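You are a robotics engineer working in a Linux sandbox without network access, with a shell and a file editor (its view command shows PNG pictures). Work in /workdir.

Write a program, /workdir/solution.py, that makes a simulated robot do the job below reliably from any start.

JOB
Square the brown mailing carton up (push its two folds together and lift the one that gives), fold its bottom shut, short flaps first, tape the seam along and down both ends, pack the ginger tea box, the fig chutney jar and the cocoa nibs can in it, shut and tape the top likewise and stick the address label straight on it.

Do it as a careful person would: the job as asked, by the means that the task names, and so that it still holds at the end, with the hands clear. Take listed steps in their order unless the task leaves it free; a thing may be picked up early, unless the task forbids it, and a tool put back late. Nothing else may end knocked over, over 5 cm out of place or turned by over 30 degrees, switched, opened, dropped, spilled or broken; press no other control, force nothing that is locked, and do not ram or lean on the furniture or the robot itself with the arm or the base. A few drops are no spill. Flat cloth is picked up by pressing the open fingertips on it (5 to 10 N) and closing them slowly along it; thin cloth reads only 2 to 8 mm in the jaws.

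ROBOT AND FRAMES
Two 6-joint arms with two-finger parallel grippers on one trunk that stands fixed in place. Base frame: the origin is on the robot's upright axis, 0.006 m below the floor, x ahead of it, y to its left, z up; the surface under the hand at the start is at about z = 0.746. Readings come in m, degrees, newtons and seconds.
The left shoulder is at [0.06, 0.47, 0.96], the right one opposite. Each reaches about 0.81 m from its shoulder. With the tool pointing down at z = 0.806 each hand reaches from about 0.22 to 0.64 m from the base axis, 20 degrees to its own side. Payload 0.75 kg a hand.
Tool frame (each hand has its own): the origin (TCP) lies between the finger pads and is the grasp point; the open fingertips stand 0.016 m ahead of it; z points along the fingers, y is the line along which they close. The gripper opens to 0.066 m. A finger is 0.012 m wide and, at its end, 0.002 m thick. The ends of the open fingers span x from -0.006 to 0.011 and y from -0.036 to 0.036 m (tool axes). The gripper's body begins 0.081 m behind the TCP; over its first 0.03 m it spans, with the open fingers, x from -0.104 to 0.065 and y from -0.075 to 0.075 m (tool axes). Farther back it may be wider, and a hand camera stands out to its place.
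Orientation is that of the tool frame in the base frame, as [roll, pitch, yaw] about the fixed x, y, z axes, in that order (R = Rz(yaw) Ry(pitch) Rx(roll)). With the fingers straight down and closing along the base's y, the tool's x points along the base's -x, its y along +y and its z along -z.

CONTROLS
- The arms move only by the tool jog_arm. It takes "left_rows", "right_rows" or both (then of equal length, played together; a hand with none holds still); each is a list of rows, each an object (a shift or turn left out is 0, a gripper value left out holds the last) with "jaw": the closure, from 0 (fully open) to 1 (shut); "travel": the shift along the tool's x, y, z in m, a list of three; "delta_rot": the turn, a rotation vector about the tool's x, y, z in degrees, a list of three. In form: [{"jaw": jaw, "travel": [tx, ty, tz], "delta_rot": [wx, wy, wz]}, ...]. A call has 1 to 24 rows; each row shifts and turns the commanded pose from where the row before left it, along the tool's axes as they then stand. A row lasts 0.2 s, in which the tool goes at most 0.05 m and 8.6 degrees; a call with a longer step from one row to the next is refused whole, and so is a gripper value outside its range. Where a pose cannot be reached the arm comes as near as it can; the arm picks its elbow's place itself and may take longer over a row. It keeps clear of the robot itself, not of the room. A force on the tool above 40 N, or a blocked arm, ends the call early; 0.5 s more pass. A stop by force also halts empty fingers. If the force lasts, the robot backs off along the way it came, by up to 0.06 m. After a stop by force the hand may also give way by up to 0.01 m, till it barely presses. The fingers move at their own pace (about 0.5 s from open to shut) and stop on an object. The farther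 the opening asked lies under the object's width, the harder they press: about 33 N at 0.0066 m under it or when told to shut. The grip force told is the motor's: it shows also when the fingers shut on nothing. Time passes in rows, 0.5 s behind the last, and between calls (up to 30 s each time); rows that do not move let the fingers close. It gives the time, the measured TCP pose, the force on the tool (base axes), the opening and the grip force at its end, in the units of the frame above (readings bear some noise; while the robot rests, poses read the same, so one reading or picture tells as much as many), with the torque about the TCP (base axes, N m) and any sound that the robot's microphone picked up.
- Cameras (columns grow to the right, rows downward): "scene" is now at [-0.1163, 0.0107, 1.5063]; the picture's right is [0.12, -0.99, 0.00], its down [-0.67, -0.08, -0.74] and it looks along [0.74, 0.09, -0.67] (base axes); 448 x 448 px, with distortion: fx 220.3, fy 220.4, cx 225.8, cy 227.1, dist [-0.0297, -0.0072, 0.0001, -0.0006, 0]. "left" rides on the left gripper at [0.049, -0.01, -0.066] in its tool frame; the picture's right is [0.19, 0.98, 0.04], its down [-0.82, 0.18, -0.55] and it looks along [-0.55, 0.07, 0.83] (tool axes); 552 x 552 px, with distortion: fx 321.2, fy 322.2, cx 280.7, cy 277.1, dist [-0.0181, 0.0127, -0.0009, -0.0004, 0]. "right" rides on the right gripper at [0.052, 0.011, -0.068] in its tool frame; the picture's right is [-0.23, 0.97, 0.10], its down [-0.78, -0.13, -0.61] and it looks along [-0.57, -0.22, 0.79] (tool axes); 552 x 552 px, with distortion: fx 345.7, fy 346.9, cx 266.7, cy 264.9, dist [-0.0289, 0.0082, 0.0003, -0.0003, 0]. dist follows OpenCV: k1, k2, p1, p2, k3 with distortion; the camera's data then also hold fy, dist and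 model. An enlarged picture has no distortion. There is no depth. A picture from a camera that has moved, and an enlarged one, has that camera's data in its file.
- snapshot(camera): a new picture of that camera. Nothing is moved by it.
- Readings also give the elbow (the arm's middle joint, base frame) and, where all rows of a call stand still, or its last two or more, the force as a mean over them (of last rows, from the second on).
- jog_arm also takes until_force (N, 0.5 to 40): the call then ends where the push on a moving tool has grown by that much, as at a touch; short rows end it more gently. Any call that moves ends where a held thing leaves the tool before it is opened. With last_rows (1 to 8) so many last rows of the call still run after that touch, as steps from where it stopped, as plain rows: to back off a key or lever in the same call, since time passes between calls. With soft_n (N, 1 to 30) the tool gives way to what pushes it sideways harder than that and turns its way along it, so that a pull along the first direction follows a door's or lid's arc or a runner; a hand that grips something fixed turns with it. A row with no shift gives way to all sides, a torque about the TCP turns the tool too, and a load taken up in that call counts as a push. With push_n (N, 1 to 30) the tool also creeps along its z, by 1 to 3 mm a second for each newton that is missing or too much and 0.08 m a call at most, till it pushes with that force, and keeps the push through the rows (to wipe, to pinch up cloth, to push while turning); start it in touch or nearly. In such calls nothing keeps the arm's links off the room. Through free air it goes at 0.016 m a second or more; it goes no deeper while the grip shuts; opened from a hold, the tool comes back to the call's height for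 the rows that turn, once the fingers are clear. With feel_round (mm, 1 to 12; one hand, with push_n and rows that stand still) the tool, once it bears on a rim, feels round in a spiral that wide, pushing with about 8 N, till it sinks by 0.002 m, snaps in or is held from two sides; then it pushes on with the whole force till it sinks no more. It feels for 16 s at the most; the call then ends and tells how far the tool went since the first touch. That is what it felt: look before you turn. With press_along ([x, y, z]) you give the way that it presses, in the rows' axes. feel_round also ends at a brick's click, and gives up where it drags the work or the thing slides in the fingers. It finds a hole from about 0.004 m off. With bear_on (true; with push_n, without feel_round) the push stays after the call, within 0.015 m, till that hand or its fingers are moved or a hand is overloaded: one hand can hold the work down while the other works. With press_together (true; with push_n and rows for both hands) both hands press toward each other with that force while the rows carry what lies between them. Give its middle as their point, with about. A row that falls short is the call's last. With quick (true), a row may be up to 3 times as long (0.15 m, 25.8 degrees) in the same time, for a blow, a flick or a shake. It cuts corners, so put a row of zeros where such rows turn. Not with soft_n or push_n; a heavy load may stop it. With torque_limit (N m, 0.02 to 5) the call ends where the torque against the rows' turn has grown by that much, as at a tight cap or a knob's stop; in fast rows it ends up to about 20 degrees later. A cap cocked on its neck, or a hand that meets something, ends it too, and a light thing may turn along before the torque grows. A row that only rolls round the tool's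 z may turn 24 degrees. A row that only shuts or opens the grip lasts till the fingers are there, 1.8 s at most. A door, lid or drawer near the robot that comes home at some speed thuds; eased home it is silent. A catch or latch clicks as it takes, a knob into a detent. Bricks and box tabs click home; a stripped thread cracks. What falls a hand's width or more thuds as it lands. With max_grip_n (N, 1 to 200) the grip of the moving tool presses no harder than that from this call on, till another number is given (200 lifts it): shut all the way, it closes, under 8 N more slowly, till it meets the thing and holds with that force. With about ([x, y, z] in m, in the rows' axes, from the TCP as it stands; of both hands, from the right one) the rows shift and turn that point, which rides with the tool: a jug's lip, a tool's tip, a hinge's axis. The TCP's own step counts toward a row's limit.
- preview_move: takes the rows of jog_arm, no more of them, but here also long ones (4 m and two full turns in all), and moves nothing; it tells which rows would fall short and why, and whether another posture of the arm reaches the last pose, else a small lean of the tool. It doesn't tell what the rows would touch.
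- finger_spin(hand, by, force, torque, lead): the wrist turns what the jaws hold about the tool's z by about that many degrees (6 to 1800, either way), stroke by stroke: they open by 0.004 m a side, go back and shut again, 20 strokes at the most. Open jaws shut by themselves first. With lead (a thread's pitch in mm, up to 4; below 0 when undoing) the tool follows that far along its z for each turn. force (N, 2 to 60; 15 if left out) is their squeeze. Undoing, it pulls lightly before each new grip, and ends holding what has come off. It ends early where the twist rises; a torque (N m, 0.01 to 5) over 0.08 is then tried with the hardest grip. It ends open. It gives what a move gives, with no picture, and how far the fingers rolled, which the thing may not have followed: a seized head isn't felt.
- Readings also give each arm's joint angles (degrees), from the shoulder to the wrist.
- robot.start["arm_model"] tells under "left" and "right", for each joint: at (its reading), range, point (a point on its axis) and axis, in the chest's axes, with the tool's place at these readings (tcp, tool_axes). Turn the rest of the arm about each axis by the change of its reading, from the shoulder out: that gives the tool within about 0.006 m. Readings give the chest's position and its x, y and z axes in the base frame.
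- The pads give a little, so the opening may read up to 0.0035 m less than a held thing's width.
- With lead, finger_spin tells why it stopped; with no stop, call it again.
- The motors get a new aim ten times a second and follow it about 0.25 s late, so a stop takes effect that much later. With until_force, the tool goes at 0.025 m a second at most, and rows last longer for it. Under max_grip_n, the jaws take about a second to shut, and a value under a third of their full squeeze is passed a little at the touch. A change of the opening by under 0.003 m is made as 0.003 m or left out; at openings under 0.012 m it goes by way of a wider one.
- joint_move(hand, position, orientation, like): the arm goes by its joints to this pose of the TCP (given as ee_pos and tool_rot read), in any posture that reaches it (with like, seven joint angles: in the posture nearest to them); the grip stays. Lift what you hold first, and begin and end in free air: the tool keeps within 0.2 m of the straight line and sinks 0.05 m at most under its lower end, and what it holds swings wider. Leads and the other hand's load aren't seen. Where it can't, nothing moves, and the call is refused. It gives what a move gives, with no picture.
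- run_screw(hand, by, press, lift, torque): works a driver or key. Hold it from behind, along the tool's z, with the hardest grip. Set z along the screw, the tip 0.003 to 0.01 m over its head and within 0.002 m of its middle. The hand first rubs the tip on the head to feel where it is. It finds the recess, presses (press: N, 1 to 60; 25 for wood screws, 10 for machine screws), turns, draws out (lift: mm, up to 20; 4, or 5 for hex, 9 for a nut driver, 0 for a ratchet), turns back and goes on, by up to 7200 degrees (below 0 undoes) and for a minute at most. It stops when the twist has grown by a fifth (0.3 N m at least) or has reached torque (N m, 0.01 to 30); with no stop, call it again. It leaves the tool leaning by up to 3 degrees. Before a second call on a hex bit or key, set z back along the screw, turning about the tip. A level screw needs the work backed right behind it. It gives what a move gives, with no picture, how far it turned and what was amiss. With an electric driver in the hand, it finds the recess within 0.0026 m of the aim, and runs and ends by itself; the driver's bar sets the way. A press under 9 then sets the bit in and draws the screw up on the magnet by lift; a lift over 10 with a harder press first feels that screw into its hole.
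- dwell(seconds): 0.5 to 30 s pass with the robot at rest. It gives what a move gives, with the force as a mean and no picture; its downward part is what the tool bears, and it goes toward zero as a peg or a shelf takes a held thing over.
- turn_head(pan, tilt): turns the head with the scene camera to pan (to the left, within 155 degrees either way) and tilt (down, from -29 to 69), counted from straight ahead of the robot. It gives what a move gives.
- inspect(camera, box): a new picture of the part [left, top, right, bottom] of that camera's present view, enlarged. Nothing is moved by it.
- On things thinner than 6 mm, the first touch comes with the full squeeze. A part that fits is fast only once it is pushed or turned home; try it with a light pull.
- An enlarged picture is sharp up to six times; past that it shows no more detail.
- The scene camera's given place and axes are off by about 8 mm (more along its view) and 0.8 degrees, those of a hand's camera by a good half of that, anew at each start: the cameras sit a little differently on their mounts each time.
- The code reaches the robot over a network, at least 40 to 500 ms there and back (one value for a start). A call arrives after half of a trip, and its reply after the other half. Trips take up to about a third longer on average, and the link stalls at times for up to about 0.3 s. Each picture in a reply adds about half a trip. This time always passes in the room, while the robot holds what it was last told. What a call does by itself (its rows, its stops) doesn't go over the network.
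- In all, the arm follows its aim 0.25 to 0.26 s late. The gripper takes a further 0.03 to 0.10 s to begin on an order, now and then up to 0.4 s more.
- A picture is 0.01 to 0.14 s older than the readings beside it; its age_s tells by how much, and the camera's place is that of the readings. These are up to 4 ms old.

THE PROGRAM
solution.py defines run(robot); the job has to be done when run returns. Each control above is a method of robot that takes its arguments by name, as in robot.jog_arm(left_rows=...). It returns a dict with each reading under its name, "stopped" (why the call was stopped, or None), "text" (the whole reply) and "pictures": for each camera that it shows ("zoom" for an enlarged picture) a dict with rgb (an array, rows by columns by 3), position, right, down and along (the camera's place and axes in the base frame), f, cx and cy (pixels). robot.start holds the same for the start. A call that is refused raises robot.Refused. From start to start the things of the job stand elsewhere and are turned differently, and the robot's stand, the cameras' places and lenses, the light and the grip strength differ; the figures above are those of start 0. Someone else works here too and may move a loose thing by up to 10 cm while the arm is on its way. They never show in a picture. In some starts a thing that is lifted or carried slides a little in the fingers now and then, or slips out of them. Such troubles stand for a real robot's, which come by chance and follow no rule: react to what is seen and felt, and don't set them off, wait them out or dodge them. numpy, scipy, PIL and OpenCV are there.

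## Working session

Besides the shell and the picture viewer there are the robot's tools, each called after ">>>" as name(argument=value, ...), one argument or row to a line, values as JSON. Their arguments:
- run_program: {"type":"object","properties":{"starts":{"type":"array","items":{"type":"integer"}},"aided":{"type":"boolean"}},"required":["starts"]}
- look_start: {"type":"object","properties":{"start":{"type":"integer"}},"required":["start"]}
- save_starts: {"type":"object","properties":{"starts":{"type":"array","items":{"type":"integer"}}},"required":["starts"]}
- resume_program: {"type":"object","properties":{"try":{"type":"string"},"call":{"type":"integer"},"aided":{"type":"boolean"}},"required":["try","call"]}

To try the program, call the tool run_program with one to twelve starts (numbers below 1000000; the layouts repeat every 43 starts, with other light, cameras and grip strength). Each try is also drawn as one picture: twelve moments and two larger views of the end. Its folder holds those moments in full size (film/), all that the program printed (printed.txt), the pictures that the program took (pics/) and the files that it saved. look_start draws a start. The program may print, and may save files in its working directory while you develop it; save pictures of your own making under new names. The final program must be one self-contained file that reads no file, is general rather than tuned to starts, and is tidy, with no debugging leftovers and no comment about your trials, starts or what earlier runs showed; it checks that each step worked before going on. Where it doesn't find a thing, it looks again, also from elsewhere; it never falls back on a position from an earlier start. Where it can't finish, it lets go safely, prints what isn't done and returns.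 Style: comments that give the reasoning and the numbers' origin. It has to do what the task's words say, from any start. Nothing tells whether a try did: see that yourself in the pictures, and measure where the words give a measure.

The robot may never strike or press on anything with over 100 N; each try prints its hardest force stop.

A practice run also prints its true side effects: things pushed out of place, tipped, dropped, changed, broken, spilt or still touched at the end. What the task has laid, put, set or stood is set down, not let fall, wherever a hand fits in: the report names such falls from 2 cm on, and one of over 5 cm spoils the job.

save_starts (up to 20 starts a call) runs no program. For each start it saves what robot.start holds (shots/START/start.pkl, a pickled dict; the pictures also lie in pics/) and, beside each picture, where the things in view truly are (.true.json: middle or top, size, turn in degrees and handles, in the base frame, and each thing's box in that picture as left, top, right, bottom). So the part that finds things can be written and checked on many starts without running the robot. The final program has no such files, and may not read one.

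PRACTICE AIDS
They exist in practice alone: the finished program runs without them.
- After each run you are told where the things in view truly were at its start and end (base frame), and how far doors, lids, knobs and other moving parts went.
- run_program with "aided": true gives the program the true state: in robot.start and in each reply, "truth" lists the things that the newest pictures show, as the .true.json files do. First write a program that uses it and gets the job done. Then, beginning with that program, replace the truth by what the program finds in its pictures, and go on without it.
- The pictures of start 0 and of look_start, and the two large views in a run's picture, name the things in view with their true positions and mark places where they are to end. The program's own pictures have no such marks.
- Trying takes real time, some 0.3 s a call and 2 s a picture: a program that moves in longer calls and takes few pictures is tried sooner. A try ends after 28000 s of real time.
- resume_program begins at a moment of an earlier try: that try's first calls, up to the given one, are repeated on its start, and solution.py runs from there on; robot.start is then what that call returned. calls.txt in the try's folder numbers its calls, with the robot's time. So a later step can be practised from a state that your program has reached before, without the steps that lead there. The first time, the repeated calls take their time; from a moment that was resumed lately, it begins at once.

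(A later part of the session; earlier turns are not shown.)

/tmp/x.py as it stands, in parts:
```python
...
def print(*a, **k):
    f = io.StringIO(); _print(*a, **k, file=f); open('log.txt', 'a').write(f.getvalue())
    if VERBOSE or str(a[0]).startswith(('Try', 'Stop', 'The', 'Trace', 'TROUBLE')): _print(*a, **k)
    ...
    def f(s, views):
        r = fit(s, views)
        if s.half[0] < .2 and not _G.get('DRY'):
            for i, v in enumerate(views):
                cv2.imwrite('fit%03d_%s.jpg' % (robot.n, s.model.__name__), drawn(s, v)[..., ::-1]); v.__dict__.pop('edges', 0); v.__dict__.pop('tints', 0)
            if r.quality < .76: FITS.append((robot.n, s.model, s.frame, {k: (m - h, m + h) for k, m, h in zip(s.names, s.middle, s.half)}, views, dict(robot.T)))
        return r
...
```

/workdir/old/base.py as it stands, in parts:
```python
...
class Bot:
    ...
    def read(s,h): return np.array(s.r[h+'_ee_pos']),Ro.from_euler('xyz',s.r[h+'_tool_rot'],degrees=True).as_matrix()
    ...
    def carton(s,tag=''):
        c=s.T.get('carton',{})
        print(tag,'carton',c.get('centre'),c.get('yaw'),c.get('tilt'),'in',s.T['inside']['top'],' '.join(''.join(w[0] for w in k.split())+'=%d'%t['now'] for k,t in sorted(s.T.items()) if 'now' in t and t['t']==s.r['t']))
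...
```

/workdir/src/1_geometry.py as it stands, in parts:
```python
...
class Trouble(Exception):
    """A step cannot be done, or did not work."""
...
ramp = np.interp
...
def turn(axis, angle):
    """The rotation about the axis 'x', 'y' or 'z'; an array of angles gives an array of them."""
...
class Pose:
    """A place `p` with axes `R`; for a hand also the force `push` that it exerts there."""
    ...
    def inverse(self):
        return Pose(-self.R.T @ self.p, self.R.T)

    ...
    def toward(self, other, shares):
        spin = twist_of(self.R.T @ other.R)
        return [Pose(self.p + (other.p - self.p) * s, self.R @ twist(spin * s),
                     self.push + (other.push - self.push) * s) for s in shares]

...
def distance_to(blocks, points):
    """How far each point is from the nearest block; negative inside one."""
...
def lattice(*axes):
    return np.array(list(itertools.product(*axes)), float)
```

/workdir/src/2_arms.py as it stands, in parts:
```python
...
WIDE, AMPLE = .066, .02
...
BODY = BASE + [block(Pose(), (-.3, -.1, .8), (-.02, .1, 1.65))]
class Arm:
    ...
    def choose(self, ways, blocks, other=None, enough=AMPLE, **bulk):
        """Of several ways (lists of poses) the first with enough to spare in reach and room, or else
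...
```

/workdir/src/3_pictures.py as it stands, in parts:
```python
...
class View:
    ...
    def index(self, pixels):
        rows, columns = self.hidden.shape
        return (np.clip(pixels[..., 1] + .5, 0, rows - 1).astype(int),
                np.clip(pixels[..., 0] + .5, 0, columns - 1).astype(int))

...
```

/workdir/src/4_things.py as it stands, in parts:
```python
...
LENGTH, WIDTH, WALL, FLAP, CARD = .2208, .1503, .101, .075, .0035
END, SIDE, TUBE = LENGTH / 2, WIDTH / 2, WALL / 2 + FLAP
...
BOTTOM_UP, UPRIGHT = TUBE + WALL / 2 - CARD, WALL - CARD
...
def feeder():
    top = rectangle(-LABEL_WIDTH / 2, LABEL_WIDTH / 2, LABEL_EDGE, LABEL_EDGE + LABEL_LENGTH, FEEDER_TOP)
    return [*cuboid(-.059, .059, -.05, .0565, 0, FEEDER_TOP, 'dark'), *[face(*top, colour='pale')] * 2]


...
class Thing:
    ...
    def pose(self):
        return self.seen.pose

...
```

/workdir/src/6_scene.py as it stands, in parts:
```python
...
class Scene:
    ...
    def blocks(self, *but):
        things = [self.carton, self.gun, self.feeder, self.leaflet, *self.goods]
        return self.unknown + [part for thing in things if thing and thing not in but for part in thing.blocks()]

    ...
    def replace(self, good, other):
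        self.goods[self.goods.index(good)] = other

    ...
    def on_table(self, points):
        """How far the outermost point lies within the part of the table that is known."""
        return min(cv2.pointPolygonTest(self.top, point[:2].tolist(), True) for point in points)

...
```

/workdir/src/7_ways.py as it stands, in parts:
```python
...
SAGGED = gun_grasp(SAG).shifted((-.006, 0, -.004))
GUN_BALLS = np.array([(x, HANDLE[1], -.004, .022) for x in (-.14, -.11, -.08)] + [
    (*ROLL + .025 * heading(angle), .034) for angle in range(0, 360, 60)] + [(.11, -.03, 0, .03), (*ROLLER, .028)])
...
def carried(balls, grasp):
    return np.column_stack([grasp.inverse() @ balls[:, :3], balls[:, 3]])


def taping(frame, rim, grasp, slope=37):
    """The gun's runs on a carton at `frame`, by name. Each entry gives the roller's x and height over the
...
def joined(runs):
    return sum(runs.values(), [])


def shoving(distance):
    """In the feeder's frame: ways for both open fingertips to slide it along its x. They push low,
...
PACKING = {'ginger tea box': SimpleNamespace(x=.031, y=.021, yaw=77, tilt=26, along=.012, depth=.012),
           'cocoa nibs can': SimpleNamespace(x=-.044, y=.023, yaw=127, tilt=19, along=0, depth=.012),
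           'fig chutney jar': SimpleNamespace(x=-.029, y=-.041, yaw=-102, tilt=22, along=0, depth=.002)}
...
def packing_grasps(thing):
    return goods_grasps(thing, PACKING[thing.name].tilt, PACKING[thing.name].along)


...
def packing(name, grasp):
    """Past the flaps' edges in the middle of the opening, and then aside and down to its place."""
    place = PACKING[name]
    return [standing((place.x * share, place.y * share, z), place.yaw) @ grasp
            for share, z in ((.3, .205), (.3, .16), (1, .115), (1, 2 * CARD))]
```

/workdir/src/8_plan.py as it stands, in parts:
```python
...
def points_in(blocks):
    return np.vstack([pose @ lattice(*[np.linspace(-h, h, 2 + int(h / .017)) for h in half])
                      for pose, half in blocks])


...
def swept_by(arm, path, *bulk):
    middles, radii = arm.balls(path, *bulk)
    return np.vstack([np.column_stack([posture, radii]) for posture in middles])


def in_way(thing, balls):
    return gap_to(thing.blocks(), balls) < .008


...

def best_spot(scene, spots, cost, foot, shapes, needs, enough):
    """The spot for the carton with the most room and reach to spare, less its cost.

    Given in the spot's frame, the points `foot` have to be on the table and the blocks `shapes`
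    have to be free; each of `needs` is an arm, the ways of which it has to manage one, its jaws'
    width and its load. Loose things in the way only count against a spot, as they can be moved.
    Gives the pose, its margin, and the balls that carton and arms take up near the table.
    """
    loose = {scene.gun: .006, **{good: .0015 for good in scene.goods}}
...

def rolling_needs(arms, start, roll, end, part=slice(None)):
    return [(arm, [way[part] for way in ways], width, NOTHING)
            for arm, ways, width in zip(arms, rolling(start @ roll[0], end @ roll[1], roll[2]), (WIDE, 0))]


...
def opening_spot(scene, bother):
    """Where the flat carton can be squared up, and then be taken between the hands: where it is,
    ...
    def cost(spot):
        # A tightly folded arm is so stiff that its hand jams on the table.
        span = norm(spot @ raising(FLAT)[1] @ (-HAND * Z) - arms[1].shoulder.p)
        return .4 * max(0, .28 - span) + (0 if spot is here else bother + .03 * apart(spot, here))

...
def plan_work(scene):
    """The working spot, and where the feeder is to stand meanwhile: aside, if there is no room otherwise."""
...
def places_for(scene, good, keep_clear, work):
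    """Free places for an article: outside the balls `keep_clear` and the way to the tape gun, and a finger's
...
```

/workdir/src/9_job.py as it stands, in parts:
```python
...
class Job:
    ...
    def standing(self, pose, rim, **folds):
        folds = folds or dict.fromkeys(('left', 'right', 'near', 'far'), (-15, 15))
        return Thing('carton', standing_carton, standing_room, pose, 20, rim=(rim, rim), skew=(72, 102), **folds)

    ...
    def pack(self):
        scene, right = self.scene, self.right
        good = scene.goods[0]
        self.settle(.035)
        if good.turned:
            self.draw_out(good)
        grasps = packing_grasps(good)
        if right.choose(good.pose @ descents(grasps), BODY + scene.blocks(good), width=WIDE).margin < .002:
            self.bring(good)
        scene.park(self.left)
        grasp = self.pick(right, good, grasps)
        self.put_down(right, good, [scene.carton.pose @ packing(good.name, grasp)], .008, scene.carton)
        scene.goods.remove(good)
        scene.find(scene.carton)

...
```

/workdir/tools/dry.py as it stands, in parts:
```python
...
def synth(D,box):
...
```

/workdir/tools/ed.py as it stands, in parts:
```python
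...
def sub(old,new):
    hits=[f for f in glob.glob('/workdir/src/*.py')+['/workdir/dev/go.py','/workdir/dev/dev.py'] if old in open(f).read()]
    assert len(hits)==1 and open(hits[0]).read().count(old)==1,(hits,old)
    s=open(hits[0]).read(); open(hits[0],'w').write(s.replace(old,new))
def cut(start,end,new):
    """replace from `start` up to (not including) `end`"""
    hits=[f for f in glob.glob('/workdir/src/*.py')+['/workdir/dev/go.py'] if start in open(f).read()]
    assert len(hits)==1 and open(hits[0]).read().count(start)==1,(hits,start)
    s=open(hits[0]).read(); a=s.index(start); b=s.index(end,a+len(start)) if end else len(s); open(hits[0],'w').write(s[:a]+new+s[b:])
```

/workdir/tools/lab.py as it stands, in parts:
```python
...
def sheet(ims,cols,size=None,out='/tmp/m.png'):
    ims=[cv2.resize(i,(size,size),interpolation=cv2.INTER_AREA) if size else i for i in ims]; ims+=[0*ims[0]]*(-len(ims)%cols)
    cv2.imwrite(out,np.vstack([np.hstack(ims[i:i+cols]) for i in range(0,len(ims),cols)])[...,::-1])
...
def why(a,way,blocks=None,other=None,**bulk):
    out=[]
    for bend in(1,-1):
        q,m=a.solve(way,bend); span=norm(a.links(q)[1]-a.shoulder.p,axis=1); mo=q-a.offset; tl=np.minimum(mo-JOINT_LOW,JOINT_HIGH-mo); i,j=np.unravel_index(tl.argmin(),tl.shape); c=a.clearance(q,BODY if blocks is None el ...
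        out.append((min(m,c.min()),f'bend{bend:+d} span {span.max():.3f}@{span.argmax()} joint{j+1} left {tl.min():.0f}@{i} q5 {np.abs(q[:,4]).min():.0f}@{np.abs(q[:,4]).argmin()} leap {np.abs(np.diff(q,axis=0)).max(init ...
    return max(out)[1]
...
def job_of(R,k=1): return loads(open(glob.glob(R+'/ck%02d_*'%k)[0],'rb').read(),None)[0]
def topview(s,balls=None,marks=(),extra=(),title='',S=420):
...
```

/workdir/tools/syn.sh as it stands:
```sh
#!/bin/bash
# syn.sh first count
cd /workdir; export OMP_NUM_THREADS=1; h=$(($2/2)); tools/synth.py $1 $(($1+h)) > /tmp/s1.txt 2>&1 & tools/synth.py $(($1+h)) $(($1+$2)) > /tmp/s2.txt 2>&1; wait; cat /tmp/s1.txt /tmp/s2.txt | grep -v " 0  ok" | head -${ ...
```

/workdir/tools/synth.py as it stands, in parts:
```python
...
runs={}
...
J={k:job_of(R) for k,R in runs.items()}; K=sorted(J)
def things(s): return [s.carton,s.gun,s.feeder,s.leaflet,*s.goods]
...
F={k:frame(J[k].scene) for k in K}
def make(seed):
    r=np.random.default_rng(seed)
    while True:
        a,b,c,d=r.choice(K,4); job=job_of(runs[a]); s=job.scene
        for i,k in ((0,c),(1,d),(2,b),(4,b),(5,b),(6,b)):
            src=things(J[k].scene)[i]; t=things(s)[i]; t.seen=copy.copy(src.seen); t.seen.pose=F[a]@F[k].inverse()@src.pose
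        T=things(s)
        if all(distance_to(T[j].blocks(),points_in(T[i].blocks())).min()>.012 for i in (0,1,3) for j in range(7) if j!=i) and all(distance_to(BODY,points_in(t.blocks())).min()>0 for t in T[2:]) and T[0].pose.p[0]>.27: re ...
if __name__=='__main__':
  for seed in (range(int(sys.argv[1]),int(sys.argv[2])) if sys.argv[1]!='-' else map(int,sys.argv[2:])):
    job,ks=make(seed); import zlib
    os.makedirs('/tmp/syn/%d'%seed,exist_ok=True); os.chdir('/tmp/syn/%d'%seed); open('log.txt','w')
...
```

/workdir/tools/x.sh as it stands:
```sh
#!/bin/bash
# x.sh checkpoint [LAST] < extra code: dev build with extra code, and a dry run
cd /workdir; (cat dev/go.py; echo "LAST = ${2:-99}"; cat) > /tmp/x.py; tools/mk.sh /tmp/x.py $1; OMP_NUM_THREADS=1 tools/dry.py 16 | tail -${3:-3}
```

```bash
cd /workdir && cat > /tmp/a.py <<'E'
__name__='x'
exec(open('/workdir/tools/synth.py').read())
for k in (2,11,25,26,29,42):
    I=(F[k]@Pose((0,-.147,0))).inverse(); print(k,I.p[:2].round(3),round(F[k].yaw))
sheet([topview(J[k].scene,title=str(k),S=280) for k in (2,11,25,26,29,22,14,18,0)],3)
E
python3 /tmp/a.py; echo "VERBOSE=False
def before(job,robot): _G['TRIES']=5" | tools/x.sh runs/125_start42/ck01_68.pkl 1 30; grep -v "true tilt" /tmp/dry/16/log.txt | tail -40 | cut -c1-150
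```

```text
2 [-0.418  0.245] -12
11 [-0.383  0.32 ] 10
25 [-0.34   0.275] -14
26 [-0.457  0.355] -6
29 [-0.398  0.22 ] -12
42 [-0.389  0.323] -7
Trying again, as no hand can move the ginger tea box.
Trying again, as no hand can move the ginger tea box.
Trying again, as no hand can move the ginger tea box.
TROUBLE n=175 square_up make_room persist <lambda> shove_feeder clear bring carry: no hand can move the ginger tea box
Trying again, as no hand can move the ginger tea box.
Trying again, as no hand can move the ginger tea box.
Trying again, as no hand can move the ginger tea box.
Trying again, as no hand can move the ginger tea box.
Trying again, as no hand can move the ginger tea box.
TROUBLE n=260 square_up make_room persist <lambda> shove_feeder clear bring carry: no hand can move the ginger tea box
Trying again, as no hand can move the ginger tea box.
Trying again, as no hand can move the ginger tea box.
Trying again, as no hand can move the ginger tea box.
Trying again, as no hand can move the ginger tea box.
Trying again, as no hand can move the ginger tea box.
TROUBLE n=345 square_up make_room persist <lambda> shove_feeder clear bring carry: no hand can move the ginger tea box
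Trying again, as no hand can move the ginger tea box.
Trying again, as no hand can move the ginger tea box.
Trying again, as no hand can move the ginger tea box.
Trying again, as no hand can move the ginger tea box.
Trying again, as no hand can move the ginger tea box.
TROUBLE n=430 square_up make_room persist <lambda> shove_feeder clear bring carry: no hand can move the ginger tea box
Trying again, as no hand can move the ginger tea box.
Trying again, as no hand can move the ginger tea box.
Trying again, as no hand can move the ginger tea box.
Trying again, as no hand can move the ginger tea box.
Trying again, as no hand can move the ginger tea box.
TROUBLE n=515 square_up make_room persist <lambda> shove_feeder clear bring carry: no hand can move the ginger tea box
Stopped in 1 square the carton up no hand can move the ginger tea box
== dry 16: 447 calls, 27 pics, sim 972 s, cpu 46 s
  219 look tea_box(hand) q1.00 (0.320 0.000 61) moved [0 0] length=0.086 width=0.045 height=0.06 err [  49 -129] -85 [0.085, 0.042, 0.057]
Trying again, as no hand can move the ginger tea box.
  236 look tea_box(hand) q1.00 (0.320 0.000 61) moved [0 0] length=0.086 width=0.045 height=0.06 err [  49 -129] -85 [0.085, 0.042, 0.057]
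Trying again, as no hand can move the ginger tea box.
  253 look tea_box(hand) q1.00 (0.320 0.000 61) moved [0 0] length=0.086 width=0.045 height=0.06 err [  49 -129] -85 [0.085, 0.042, 0.057]
TROUBLE n=260 square_up make_room persist <lambda> shove_feeder clear bring carry: no hand can move the ginger tea box
Trying again, as no hand can move the ginger tea box.
  270 look tea_box(hand) q1.00 (0.320 0.000 61) moved [0 0] length=0.086 width=0.045 height=0.06 err [  49 -129] -85 [0.085, 0.042, 0.057]
Trying again, as no hand can move the ginger tea box.
  287 look tea_box(hand) q1.00 (0.320 0.000 61) moved [0 0] length=0.086 width=0.045 height=0.06 err [  49 -129] -85 [0.085, 0.042, 0.057]
Trying again, as no hand can move the ginger tea box.
  304 look tea_box(hand) q1.00 (0.320 0.000 61) moved [0 0] length=0.086 width=0.045 height=0.06 err [  49 -129] -85 [0.085, 0.042, 0.057]
Trying again, as no hand can move the ginger tea box.
  321 look tea_box(hand) q1.00 (0.320 0.000 61) moved [0 0] length=0.086 width=0.045 height=0.06 err [  49 -129] -85 [0.085, 0.042, 0.057]
Trying again, as no hand can move the ginger tea box.
  338 look tea_box(hand) q1.00 (0.320 0.000 61) moved [0 0] length=0.086 width=0.045 height=0.06 err [  49 -129] -85 [0.085, 0.042, 0.057]
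TROUBLE n=345 square_up make_room persist <lambda> shove_feeder clear bring carry: no hand can move the ginger tea box
Trying again, as no hand can move the ginger tea box.
  355 look tea_box(hand) q1.00 (0.320 0.000 61) moved [0 0] length=0.086 width=0.045 height=0.06 err [  49 -129] -85 [0.085, 0.042, 0.057]
Trying again, as no hand can move the ginger tea box.
  372 look tea_box(hand) q1.00 (0.320 0.000 61) moved [0 0] length=0.086 width=0.045 height=0.06 err [  49 -129] -85 [0.085, 0.042, 0.057]
Trying again, as no hand can move the ginger tea box.
  389 look tea_box(hand) q1.00 (0.320 0.000 61) moved [0 0] length=0.086 width=0.045 height=0.06 err [  49 -129] -85 [0.085, 0.042, 0.057]
Trying again, as no hand can move the ginger tea box.
  406 look tea_box(hand) q1.00 (0.320 0.000 61) moved [0 0] length=0.086 width=0.045 height=0.06 err [  49 -129] -85 [0.085, 0.042, 0.057]
Trying again, as no hand can move the ginger tea box.
  423 look tea_box(hand) q1.00 (0.320 0.000 61) moved [0 0] length=0.086 width=0.045 height=0.06 err [  49 -129] -85 [0.085, 0.042, 0.057]
TROUBLE n=430 square_up make_room persist <lambda> shove_feeder clear bring carry: no hand can move the ginger tea box
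Trying again, as no hand can move the ginger tea box.
  440 look tea_box(hand) q1.00 (0.320 0.000 61) moved [0 0] length=0.086 width=0.045 height=0.06 err [  49 -129] -85 [0.085, 0.042, 0.057]
Trying again, as no hand can move the ginger tea box.
  457 look tea_box(hand) q1.00 (0.320 0.000 61) moved [0 0] length=0.086 width=0.045 height=0.06 err [  49 -129] -85 [0.085, 0.042, 0.057]
Trying again, as no hand can move the ginger tea box.
  474 look tea_box(hand) q1.00 (0.320 0.000 61) moved [0 0] length=0.086 width=0.045 height=0.06 err [  49 -129] -85 [0.085, 0.042, 0.057]
Trying again, as no hand can move the ginger tea box.
  491 look tea_box(hand) q1.00 (0.320 0.000 61) moved [0 0] length=0.086 width=0.045 height=0.06 err [  49 -129] -85 [0.085, 0.042, 0.057]
Trying again, as no hand can move the ginger tea box.
  508 look tea_box(hand) q1.00 (0.320 0.000 61) moved [0 0] length=0.086 width=0.045 height=0.06 err [  49 -129] -85 [0.085, 0.042, 0.057]
TROUBLE n=515 square_up make_room persist <lambda> shove_feeder clear bring carry: no hand can move the ginger tea box
Stopped in 1 square the carton up no hand can move the ginger tea box
```

View /tmp/m.png

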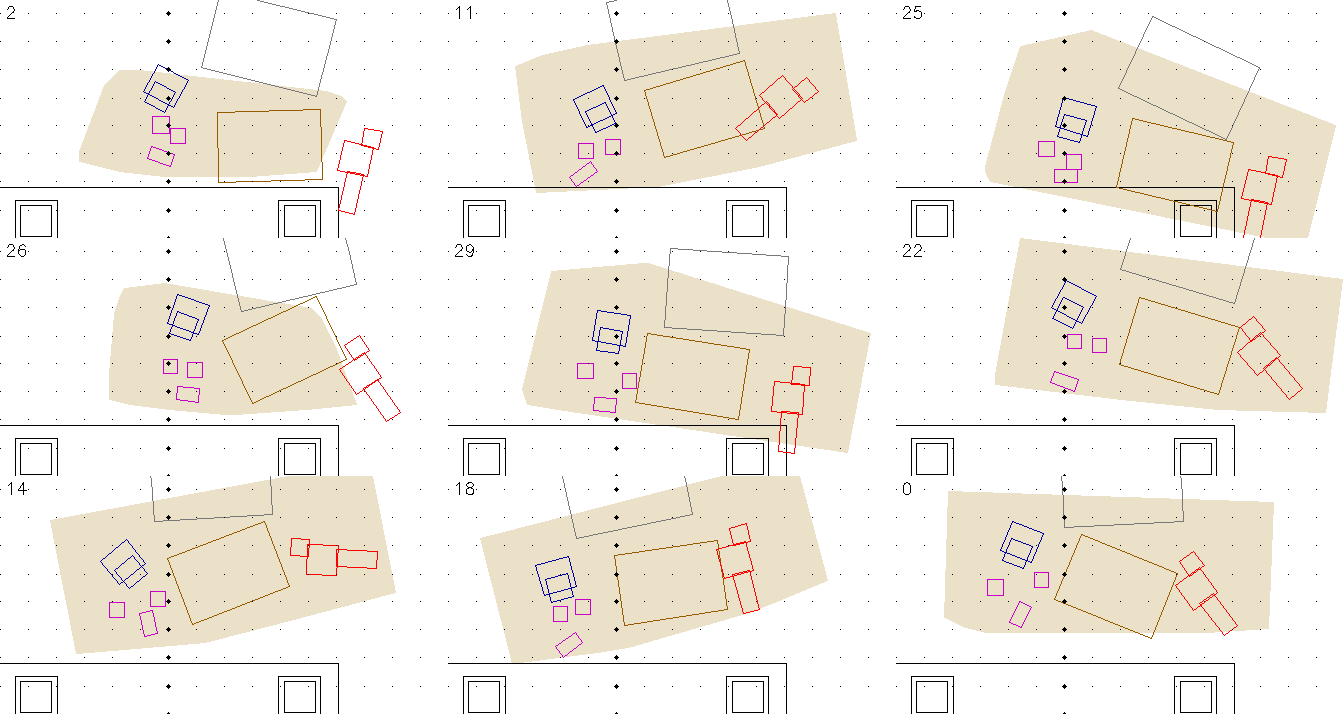

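```bash
cd /workdir && python3 - <<'E'
s=open('tools/synth.py').read()
a=s.index('def make(seed)'); b=s.index("if __name__")
s=s[:a]+'''RANGES=[((-.055,.03),(-.005,.1),(-130,-62)),((-.065,.005),(-.41,-.265),(-65,78)),((.078,.135),(.31,.372),(-115,-58)),((.165,.228),(-.065,.066),(-17,19)),
        ((-.19,-.12),(.265,.385),(-90,90)),((-.1,-.012),(.335,.43),(0,0)),((-.088,-.008),(.235,.325),(0,0))]
def make(seed):
    if seed<43: return job_of(runs[seed]),(seed,)
    r=np.random.default_rng(seed); a=r.choice(K); job=job_of(runs[a]); s=job.scene; T=things(s)
    while True:
        st=(np.clip(r.normal(-.44,.05),-.53,-.34),r.uniform(.135,.335),r.uniform(-15,15)); f=standing((*st[:2],0),-st[2]).inverse()
        for _ in range(60):
            for t,g in zip(T,RANGES):
                x,y,yaw=[r.uniform(*v) for v in g]; t.seen.pose=f@standing((x,y,t.pose.p[2]),yaw)
                if not t.turned: t.seen.pose=Pose(t.pose.p)
            if all(distance_to(T[j].blocks(),points_in(T[i].blocks())).min()>(.012 if j!=1 else 0) for i in range(7) for j in range(i+1,7)) and all(distance_to(BODY,points_in(t.blocks())).min()>.005 for t in T[2:]):
                P=f@lattice((-.217,),np.arange(-.56,.57,.02),(0,)); P=P[(P[:,1]>-.5)&(P[:,1]<.33)]; P[:,0]=np.maximum(P[:,0],.21); front=(f.inverse()@P)[:,0].min()
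                s.top=cv2.convexHull(np.float32(np.vstack([P,f@lattice((front+.05,.3),(-.58,.58),(0,)),s.carton.pose@lattice((-END,END),(-WALL/2,),(0,))])[:,:2]))
                return job,(a,'%.2f %.2f %.0f'%st)
'''+s[b:]
s=s.replace("    job,ks=make(seed)","    if seed<43 and seed not in runs: continue\n    job,ks=make(seed)")
open('tools/synth.py','w').write(s)
E
time tools/syn.sh 100 50 40
```

```text
Still running in the background as job /tmp/bash_jobs.1000/100e2d3f9892 (pid 29788).
```

```bash
cd /workdir && cat > /tmp/a.py <<'E'
exec(open('/workdir/tools/lab.py').read())
job=job_of('runs/125_start42'); s=job.scene; w=plan_work(s); feeder=s.feeder; goal=w.feeder
distance = (feeder.pose.inverse() @ goal.p)[0]; arm=job.right
choice = arm.choose(feeder.pose @ shoving(distance), BODY + s.blocks(feeder, *s.goods), width=WIDE)
path = [(*pose.p, .08) for pose in feeder.pose.toward(goal, (.5, 1))]
B=np.vstack([swept_by(arm, choice.path, WIDE), path]); ims=[]
for b in (B,np.vstack([B,w.balls])):
    ims.append(topview(s,b,[p.p for p in places_for(s,s.goods[0],b,w.pose)]))
feeder.seen.pose=goal; o=opening_spot(s,.005)
for b in (o.balls,np.vstack([o.balls,w.balls])):
    ims.append(topview(s,b,[p.p for p in places_for(s,s.goods[0],b,w.pose)],s.carton.blocks(o.pose)))
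sheet(ims,2)
E
python3 /tmp/a.py
```

```text
(no output)
```

View /tmp/m.png

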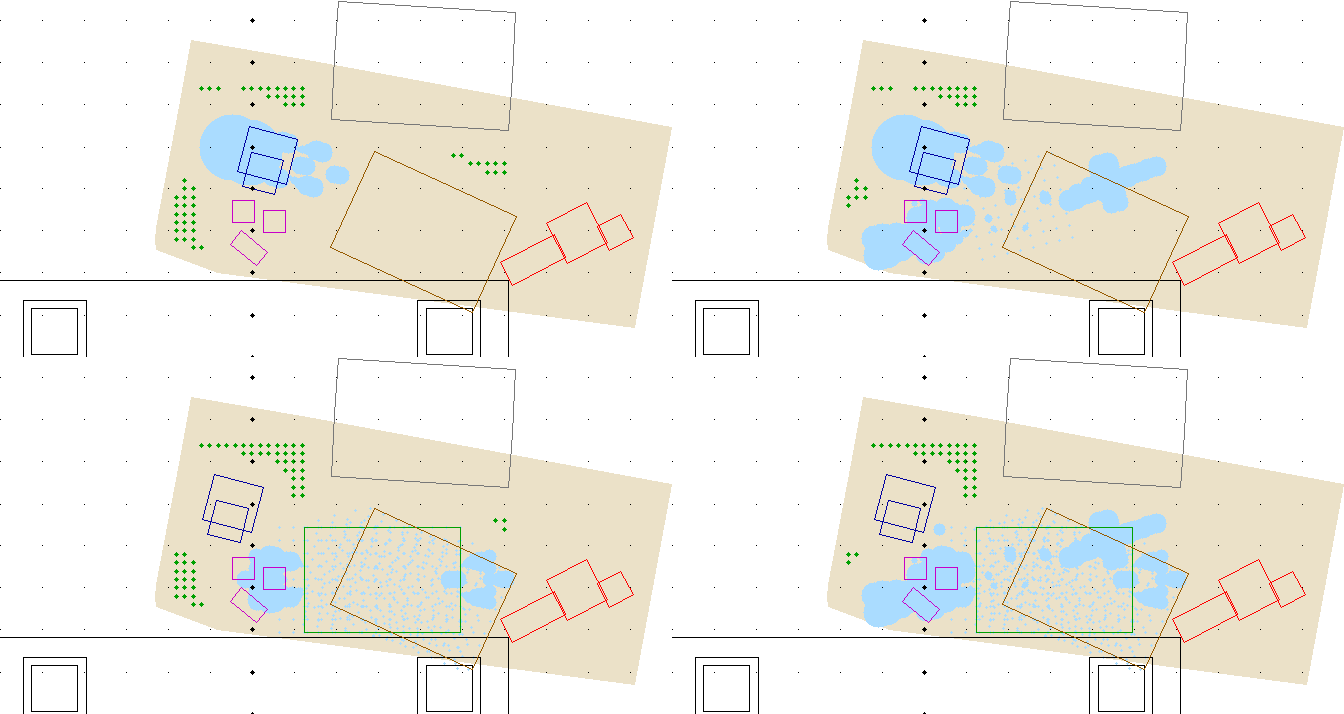

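```bash
cat /tmp/bash_jobs.1000/100e2d3f9892/std*
```

```text
real	11m50.986s
user	22m4.528s
sys	0m1.205s
101 10 -0.53 0.29 3 39s 5 n=68 square_up make_room plan_work: there is no room on the table to work on the carton Stopped in 1 square the carton up there is no room on the table to work on the carton
107 3 -0.53 0.24 7 40s 5 n=68 square_up make_room plan_work: there is no room on the table to work on the carton Stopped in 1 square the carton up there is no room on the table to work on the carton
112 6 -0.39 0.29 -14 364s 5 n=112 square_up make_room clear bring bring carry put_down enter: the right hand has no room or no rea Stopped in 1 square the carton up the right hand has no room or no reach for its way
115 20 -0.53 0.24 10 40s 5 n=68 square_up make_room plan_work: there is no room on the table to work on the carton Stopped in 1 square the carton up there is no room on the table to work on the carton
127 16 -0.53 0.19 12 40s 5 n=68 square_up make_room plan_work: there is no room on the table to work on the carton Stopped in 1 square the carton up there is no room on the table to work on the carton
129 18 -0.53 0.31 12 40s 5 n=68 square_up make_room plan_work: there is no room on the table to work on the carton Stopped in 1 square the carton up there is no room on the table to work on the carton
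140 20 -0.35 0.28 -8 454s 5 n=191 square_up make_room drag trace: the left arm cannot reach along its way Stopped in 1 square the carton up the left arm cannot reach along its way
141 12 -0.35 0.14 -10 40s 5 n=68 square_up make_room clear take_gun hover enter: the right hand has no room or no reach for its wa Stopped in 1 square the carton up the right hand has no room or no reach for its way
142 0 -0.53 0.26 14 40s 5 n=68 square_up make_room plan_work: there is no room on the table to work on the carton Stopped in 1 square the carton up there is no room on the table to work on the carton
41
```

```bash
cd /workdir && cat > /tmp/a.py <<'E'
exec(open('/workdir/tools/lab.py').read())
s=job_of('runs/125_start41').scene; left,right=s.rig.arms; good=s.goods[2]
for sp in ((.425,-.192,-70),(.44,-.185,-68),(.35,-.2,-72)):
    spot=standing((*sp[:2],s.table),sp[2]); way=spot@packing(good.name,packing_grasps(good)[0])
    for p in way: print(why(right,[p],width=WIDE))
    for rim in (BOTTOM_UP,UPRIGHT):
        for sl in (34,37,40): print(sl,why(right,joined(taping(spot,rim,SAGGED,sl)),width=.022,load=carried(GUN_BALLS,SAGGED)))
    print()
E
python3 /tmp/a.py; for k in 112 140 141; do grep -v "true tilt" /tmp/syn/$k/log.txt | head -32 | cut -c1-130; echo; done
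```

```text
bend+1 span 0.568@0 joint5 left 13@0 q5 114@0 leap 0 clear -0.007@0
bend+1 span 0.550@0 joint6 left 22@0 q5 105@0 leap 0 clear 0.004@0
bend+1 span 0.515@0 joint6 left 23@0 q5 94@0 leap 0 clear 0.024@0
bend+1 span 0.495@0 joint6 left 20@0 q5 79@0 leap 0 clear 0.048@0
34 bend-1 span 0.601@17 joint4 left 8@1 q5 18@1 leap 46 clear 0.022@17
37 bend-1 span 0.595@17 joint4 left 8@1 q5 18@1 leap 46 clear 0.028@17
40 bend-1 span 0.590@17 joint4 left 8@1 q5 18@1 leap 46 clear 0.035@17
34 bend-1 span 0.587@17 joint2 left 11@19 q5 5@1 leap 43 clear 0.042@17
37 bend-1 span 0.583@19 joint2 left 11@19 q5 5@1 leap 43 clear 0.048@18
40 bend-1 span 0.578@19 joint2 left 13@19 q5 5@1 leap 43 clear 0.054@19

bend+1 span 0.583@0 joint5 left 9@0 q5 118@0 leap 0 clear -0.015@0
bend+1 span 0.566@0 joint5 left 18@0 q5 109@0 leap 0 clear -0.003@0
bend+1 span 0.530@0 joint6 left 21@0 q5 97@0 leap 0 clear 0.018@0
bend+1 span 0.511@0 joint6 left 18@0 q5 82@0 leap 0 clear 0.042@0
34 bend-1 span 0.600@17 joint4 left 1@1 q5 18@1 leap 44 clear 0.026@17
37 bend-1 span 0.595@17 joint4 left 1@1 q5 18@1 leap 44 clear 0.032@17
40 bend-1 span 0.589@17 joint4 left 1@1 q5 18@1 leap 44 clear 0.038@17
34 bend-1 span 0.586@17 joint2 left 11@19 q5 3@1 leap 40 clear 0.045@17
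37 bend-1 span 0.582@19 joint2 left 11@19 q5 3@1 leap 40 clear 0.051@18
40 bend-1 span 0.577@19 joint2 left 14@19 q5 3@1 leap 40 clear 0.057@19

bend+1 span 0.509@0 joint5 left 24@0 q5 103@0 leap 0 clear 0.015@0
bend+1 span 0.489@0 joint6 left 26@0 q5 95@0 leap 0 clear 0.025@0
bend+1 span 0.455@0 joint6 left 28@0 q5 85@0 leap 0 clear 0.043@0
bend+1 span 0.432@0 joint6 left 24@0 q5 69@0 leap 0 clear 0.067@0
34 bend-1 span 0.593@17 joint5 left 6@17 q5 23@1 leap 50 clear 0.017@17
37 bend-1 span 0.586@17 joint5 left 7@17 q5 23@1 leap 50 clear 0.023@17
40 bend+1 span 0.580@17 joint6 left 15@0 q5 23@1 leap 50 clear 0.030@17
34 bend-1 span 0.578@17 joint5 left 10@17 q5 11@1 leap 48 clear 0.037@17
37 bend-1 span 0.574@19 joint5 left 11@18 q5 11@1 leap 48 clear 0.043@18
40 bend-1 span 0.568@19 joint5 left 13@19 q5 11@1 leap 48 clear 0.050@19

== 1 square the carton up n=68 t=0
  spot (0.328 -0.245 -90) 0.011 ['gin', 'coc', 'fig'] 1s
  spot (0.365 -0.185 -68) 0.002 ['gin', 'coc', 'fig'] 7s
  spot (0.328 -0.245 -90) 0.011 ['gin', 'coc', 'fig'] 1s
  72 look can(hand) q1.00 (0.365 0.030 0) moved [0 0] width=0.054 height=0.0725 err [  26 -177] -0 [0.058, 0.058, 0.067]
  81 enter left 0.012 #11 [-68.  48.  44.   6.  80. -39.] ['pick', 'hover']
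  84 look jar(hand) q1.00 (0.335 -0.095 0) moved [0 0] width=0.052 height=0.066 err [ -75 -214] 0 [0.052, 0.052, 0.066]
  93 enter right 0.010 #0 [ 63.  22.  92.   6.  60. 135.] ['pick', 'hover']
  97 look tea_box(hand) q1.00 (0.260 -0.074 -75) moved [0 0] length=0.086 width=0.045 height=0.06 err [ -11 -203] -41 [0.085, 0.04
  109 look tea_box(hand) q1.00 (0.340 0.000 59) moved [0 0] length=0.086 width=0.045 height=0.06 err [  69 -129] -87 [0.085, 0.042
  112 enter right -0.014 #0 [29. 60. 24.  0. 85. -0.] ['carry', 'put_down']
TROUBLE n=112 square_up make_room clear bring bring carry put_down enter: the right hand has no room or no reach for its way
Trying again, as the right hand has no room or no reach for its way.
  spot (0.328 -0.245 -90) 0.011 ['gin'] 1s
  127 look tea_box(hand) q1.00 (0.340 0.000 59) moved [0 0] length=0.086 width=0.045 height=0.06 err [  69 -129] -87 [0.085, 0.042
  139 look tea_box(hand) q1.00 (0.340 0.000 59) moved [0 0] length=0.086 width=0.045 height=0.06 err [  69 -129] -87 [0.085, 0.042
  142 enter right -0.014 #0 [29. 60. 24.  0. 85. -0.] ['carry', 'put_down']
TROUBLE n=142 square_up make_room clear bring carry put_down enter: the right hand has no room or no reach for its way
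Trying again, as the right hand has no room or no reach for its way.
  spot (0.328 -0.245 -90) 0.011 ['gin'] 1s
  157 look tea_box(hand) q1.00 (0.340 0.000 59) moved [0 0] length=0.086 width=0.045 height=0.06 err [  69 -129] -87 [0.085, 0.042
  169 look tea_box(hand) q1.00 (0.340 0.000 59) moved [0 0] length=0.086 width=0.045 height=0.06 err [  69 -129] -87 [0.085, 0.042
  172 enter right -0.014 #0 [29. 60. 24.  0. 85. -0.] ['carry', 'put_down']
TROUBLE n=172 square_up make_room clear bring carry put_down enter: the right hand has no room or no reach for its way
Trying again, as the right hand has no room or no reach for its way.
  spot (0.328 -0.245 -90) 0.011 ['gin'] 1s
  187 look tea_box(hand) q1.00 (0.340 0.000 59) moved [0 0] length=0.086 width=0.045 height=0.06 err [  69 -129] -87 [0.085, 0.042
  199 look tea_box(hand) q1.00 (0.340 0.000 59) moved [0 0] length=0.086 width=0.045 height=0.06 err [  69 -129] -87 [0.085, 0.042
  202 enter right -0.014 #0 [29. 60. 24.  0. 85. -0.] ['carry', 'put_down']
TROUBLE n=202 square_up make_room clear bring carry put_down enter: the right hand has no room or no reach for its way
Trying again, as the right hand has no room or no reach for its way.
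  spot (0.328 -0.245 -90) 0.011 ['gin'] 1s

== 1 square the carton up n=68 t=0
  spot (0.319 -0.241 -90) 0.011 ['coc', 'fig', 'tap'] 1s
  spot (0.350 -0.222 -76) 0.009 ['gin', 'coc', 'fig'] 7s
  69 enter left 0.012 #0 [-70.  23.  84.   7.  69. 120.] ['draw_out', 'hover']
  113 look tea_box(hand) q1.00 (0.286 0.154 78) moved [0 0] length=0.086 width=0.045 height=0.06 err [15 25] -68 [0.085, 0.042, 0.
  124 look can(hand) q1.00 (0.333 0.032 0) moved [0 0] width=0.054 height=0.0725 err [  -6 -175] -0 [0.058, 0.058, 0.067]
  127 enter right 0.010 #0 [-24. -10. 136.   0.  43.  -0.] ['carry', 'put_down']
  136 look jar(hand) q1.00 (0.285 -0.038 0) moved [0 0] width=0.052 height=0.066 err [-125 -157] 0 [0.052, 0.052, 0.066]
  139 enter left 0.008 #1 [-56.   1. 120.   1.  52. 168.] ['carry', 'put_down']
  spot (0.319 -0.241 -90) 0.011 ['coc', 'tap'] 1s
  163 gauge: roller moved [0 0 0] lean 36 | grip None true h[333 135  65] slope -170 side 39 roller [  46  309 -103] wall [-202  -
  174 look can(hand) q1.00 (0.360 -0.600 -24) moved [0 0] width=0.054 height=0.0725 err [  21 -807] -0 [0.058, 0.058, 0.067]
  spot (0.320 -0.245 -90) 0.011 [] 0s
  187 enter left 0.002 #2 [-57.  57.  50. -51.  53.  80.] ['drag', 'enter_carton']
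  189 enter right 0.003 #20 [ 26. -12. 147.  -0.  45.  70.] ['drag', 'enter_carton']
TROUBLE n=191 square_up make_room drag trace: the left arm cannot reach along its way
Trying again, as the left arm cannot reach along its way.
  spot (0.320 -0.245 -90) 0.011 [] 0s
  198 enter left 0.002 #2 [-57.  57.  50. -51.  53.  80.] ['drag', 'enter_carton']
  200 enter right 0.003 #20 [ 26. -12. 147.  -0.  45.  70.] ['drag', 'enter_carton']
TROUBLE n=202 square_up make_room drag trace: the left arm cannot reach along its way
Trying again, as the left arm cannot reach along its way.
  spot (0.320 -0.245 -90) 0.011 [] 0s
  209 enter left 0.002 #2 [-57.  57.  50. -51.  53.  80.] ['drag', 'enter_carton']
  211 enter right 0.003 #20 [ 26. -12. 147.  -0.  45.  70.] ['drag', 'enter_carton']
TROUBLE n=213 square_up make_room drag trace: the left arm cannot reach along its way
Trying again, as the left arm cannot reach along its way.
  spot (0.320 -0.245 -90) 0.011 [] 0s
  220 enter left 0.002 #2 [-57.  57.  50. -51.  53.  80.] ['drag', 'enter_carton']
  222 enter right 0.003 #20 [ 26. -12. 147.  -0.  45.  70.] ['drag', 'enter_carton']
TROUBLE n=224 square_up make_room drag trace: the left arm cannot reach along its way
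Trying again, as the left arm cannot reach along its way.

== 1 square the carton up n=68 t=0
  spot (0.340 -0.122 -83) 0.013 ['gin', 'fig'] 1s
  spot (0.350 -0.222 -76) 0.009 ['gin', 'fig'] 7s
  spot (0.340 -0.122 -83) 0.013 ['gin', 'fig'] 1s
  68 enter right -0.012 #4 [-14. -28. 144.   0.  64.  21.] ['take_gun', 'hover']
TROUBLE n=68 square_up make_room clear take_gun hover enter: the right hand has no room or no reach for its way
Trying again, as the right hand has no room or no reach for its way.
  spot (0.340 -0.122 -83) 0.013 ['gin', 'fig'] 1s
  74 enter right -0.012 #4 [-14. -28. 144.   0.  64.  21.] ['take_gun', 'hover']
TROUBLE n=74 square_up make_room clear take_gun hover enter: the right hand has no room or no reach for its way
Trying again, as the right hand has no room or no reach for its way.
  spot (0.340 -0.122 -83) 0.013 ['gin', 'fig'] 1s
  80 enter right -0.012 #4 [-14. -28. 144.   0.  64.  21.] ['take_gun', 'hover']
TROUBLE n=80 square_up make_room clear take_gun hover enter: the right hand has no room or no reach for its way
Trying again, as the right hand has no room or no reach for its way.
  spot (0.340 -0.122 -83) 0.013 ['gin', 'fig'] 1s
  86 enter right -0.012 #4 [-14. -28. 144.   0.  64.  21.] ['take_gun', 'hover']
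TROUBLE n=86 square_up make_room clear take_gun hover enter: the right hand has no room or no reach for its way
Trying again, as the right hand has no room or no reach for its way.
  spot (0.340 -0.122 -83) 0.013 ['gin', 'fig'] 1s
  92 enter right -0.012 #4 [-14. -28. 144.   0.  64.  21.] ['take_gun', 'hover']
TROUBLE n=92 square_up make_room clear take_gun hover enter: the right hand has no room or no reach for its way
Stopped in 1 square the carton up the right hand has no room or no reach for its way
```

```bash
cd /workdir && cat tools/ed.py && cat > /tmp/e.py <<'E'
exec(open('/workdir/tools/ed.py').read())
sub('''    """Past the flaps' edges in the middle of the opening, and then aside and down to its place."""
    place = PACKING[name]
    return [standing((place.x * share, place.y * share, z), place.yaw) @ grasp
            for share, z in ((.3, .205), (.3, .16), (1, .115), (1, 2 * CARD))]
''','''    """Ways past the flaps' edges in the middle of the opening, and then aside and down to its place.
    Far from the robot, the wrist may not bend enough up there unless the article nods."""
    place = PACKING[name]
    return [[standing((place.x * share, place.y * share, z), place.yaw) @ Pose(R=turn('y', nod * high)) @ grasp
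             for share, z, high in ((.3, .205, 1), (.3, .16, .6), (1, .115, 0), (1, 2 * CARD, 0))] for nod in (0, 12)]
''')
sub("[scene.carton.pose @ packing(good.name, grasp)], .008","scene.carton.pose @ packing(good.name, grasp), .008")
cut('def best_spot(','def rolling_needs(','''def best_spot(scene, spots, cost, foot, shapes, needs, enough, later=()):
    """The spot for the carton with the most room and reach to spare, less its cost.

    Given in the spot's frame, the points `foot` should be on the table and the blocks `shapes`
    have to be free; each of `needs` is an arm, the ways of which it has to manage one, its jaws'
    width and its load. Loose things in the way only count against a spot, as they can be moved,
    and not at all for the needs that come `later`, when they are gone.
    Gives the pose, its margin, and the balls that carton and arms take up near the table till then.
    """
    loose = {scene.gun: .006, **{good: .0015 for good in scene.goods}}
    fixed, body = scene.blocks(scene.carton, *loose), points_in(shapes)
    best = SimpleNamespace(score=-1, margin=-1)
    for spot in sorted(spots, key=cost):
        least, points = max(best.score + cost(spot), -.004), spot @ body
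        if least >= enough:
            break
        # The table goes on for 0.02 m beyond what is known of it, and at a pinch the carton may jut out a little.
        margin = min(enough, ramp(scene.on_table(spot @ foot), (-.05, -.01, .01), (-.005, .004, AMPLE)),
                     distance_to(fixed, points).min() + .01, distance_to(BODY, points[body[:, 2] > .02]).min(initial=1))
        balls = [np.column_stack([points, np.zeros(len(points))])]
        for arm, ways, width, load in [*needs, *later]:
            if margin > least:
                choice = arm.choose(spot @ ways, BODY + fixed, enough=enough, width=width, load=load)
                margin = min(margin, choice.margin)
                balls.append(swept_by(arm, choice.path, width, load))
        if margin > least:
            balls = np.vstack(balls[:1 + len(needs)])
            balls = balls[balls[:, 2] - balls[:, 3] < scene.table + .11]
            score = margin - cost(spot) - sum(bother for thing, bother in loose.items() if in_way(thing, balls))
            if score > best.score:
                best = SimpleNamespace(pose=spot, score=score, margin=margin, balls=balls)
    if best.margin < -.004:
        raise Trouble('there is no spot with room enough to work on the carton')
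    return best


''')
E
echo; grep -n "def cut" -A6 tools/ed.py
```

```text
"""sub(old, new): replace once in whichever src/dev file holds it"""
import glob
def sub(old,new):
    hits=[f for f in glob.glob('/workdir/src/*.py')+['/workdir/dev/go.py','/workdir/dev/dev.py'] if old in open(f).read()]
    assert len(hits)==1 and open(hits[0]).read().count(old)==1,(hits,old)
    s=open(hits[0]).read(); open(hits[0],'w').write(s.replace(old,new))
def cut(start,end,new):
    """replace from `start` up to (not including) `end`"""
    hits=[f for f in glob.glob('/workdir/src/*.py')+['/workdir/dev/go.py'] if start in open(f).read()]
    assert len(hits)==1 and open(hits[0]).read().count(start)==1,(hits,start)
    s=open(hits[0]).read(); a=s.index(start); b=s.index(end,a+len(start)) if end else len(s); open(hits[0],'w').write(s[:a]+new+s[b:])

7:def cut(start,end,new):
8-    """replace from `start` up to (not including) `end`"""
9-    hits=[f for f in glob.glob('/workdir/src/*.py')+['/workdir/dev/go.py'] if start in open(f).read()]
10-    assert len(hits)==1 and open(hits[0]).read().count(start)==1,(hits,start)
11-    s=open(hits[0]).read(); a=s.index(start); b=s.index(end,a+len(start)) if end else len(s); open(hits[0],'w').write(s[:a]+new+s[b:])
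```

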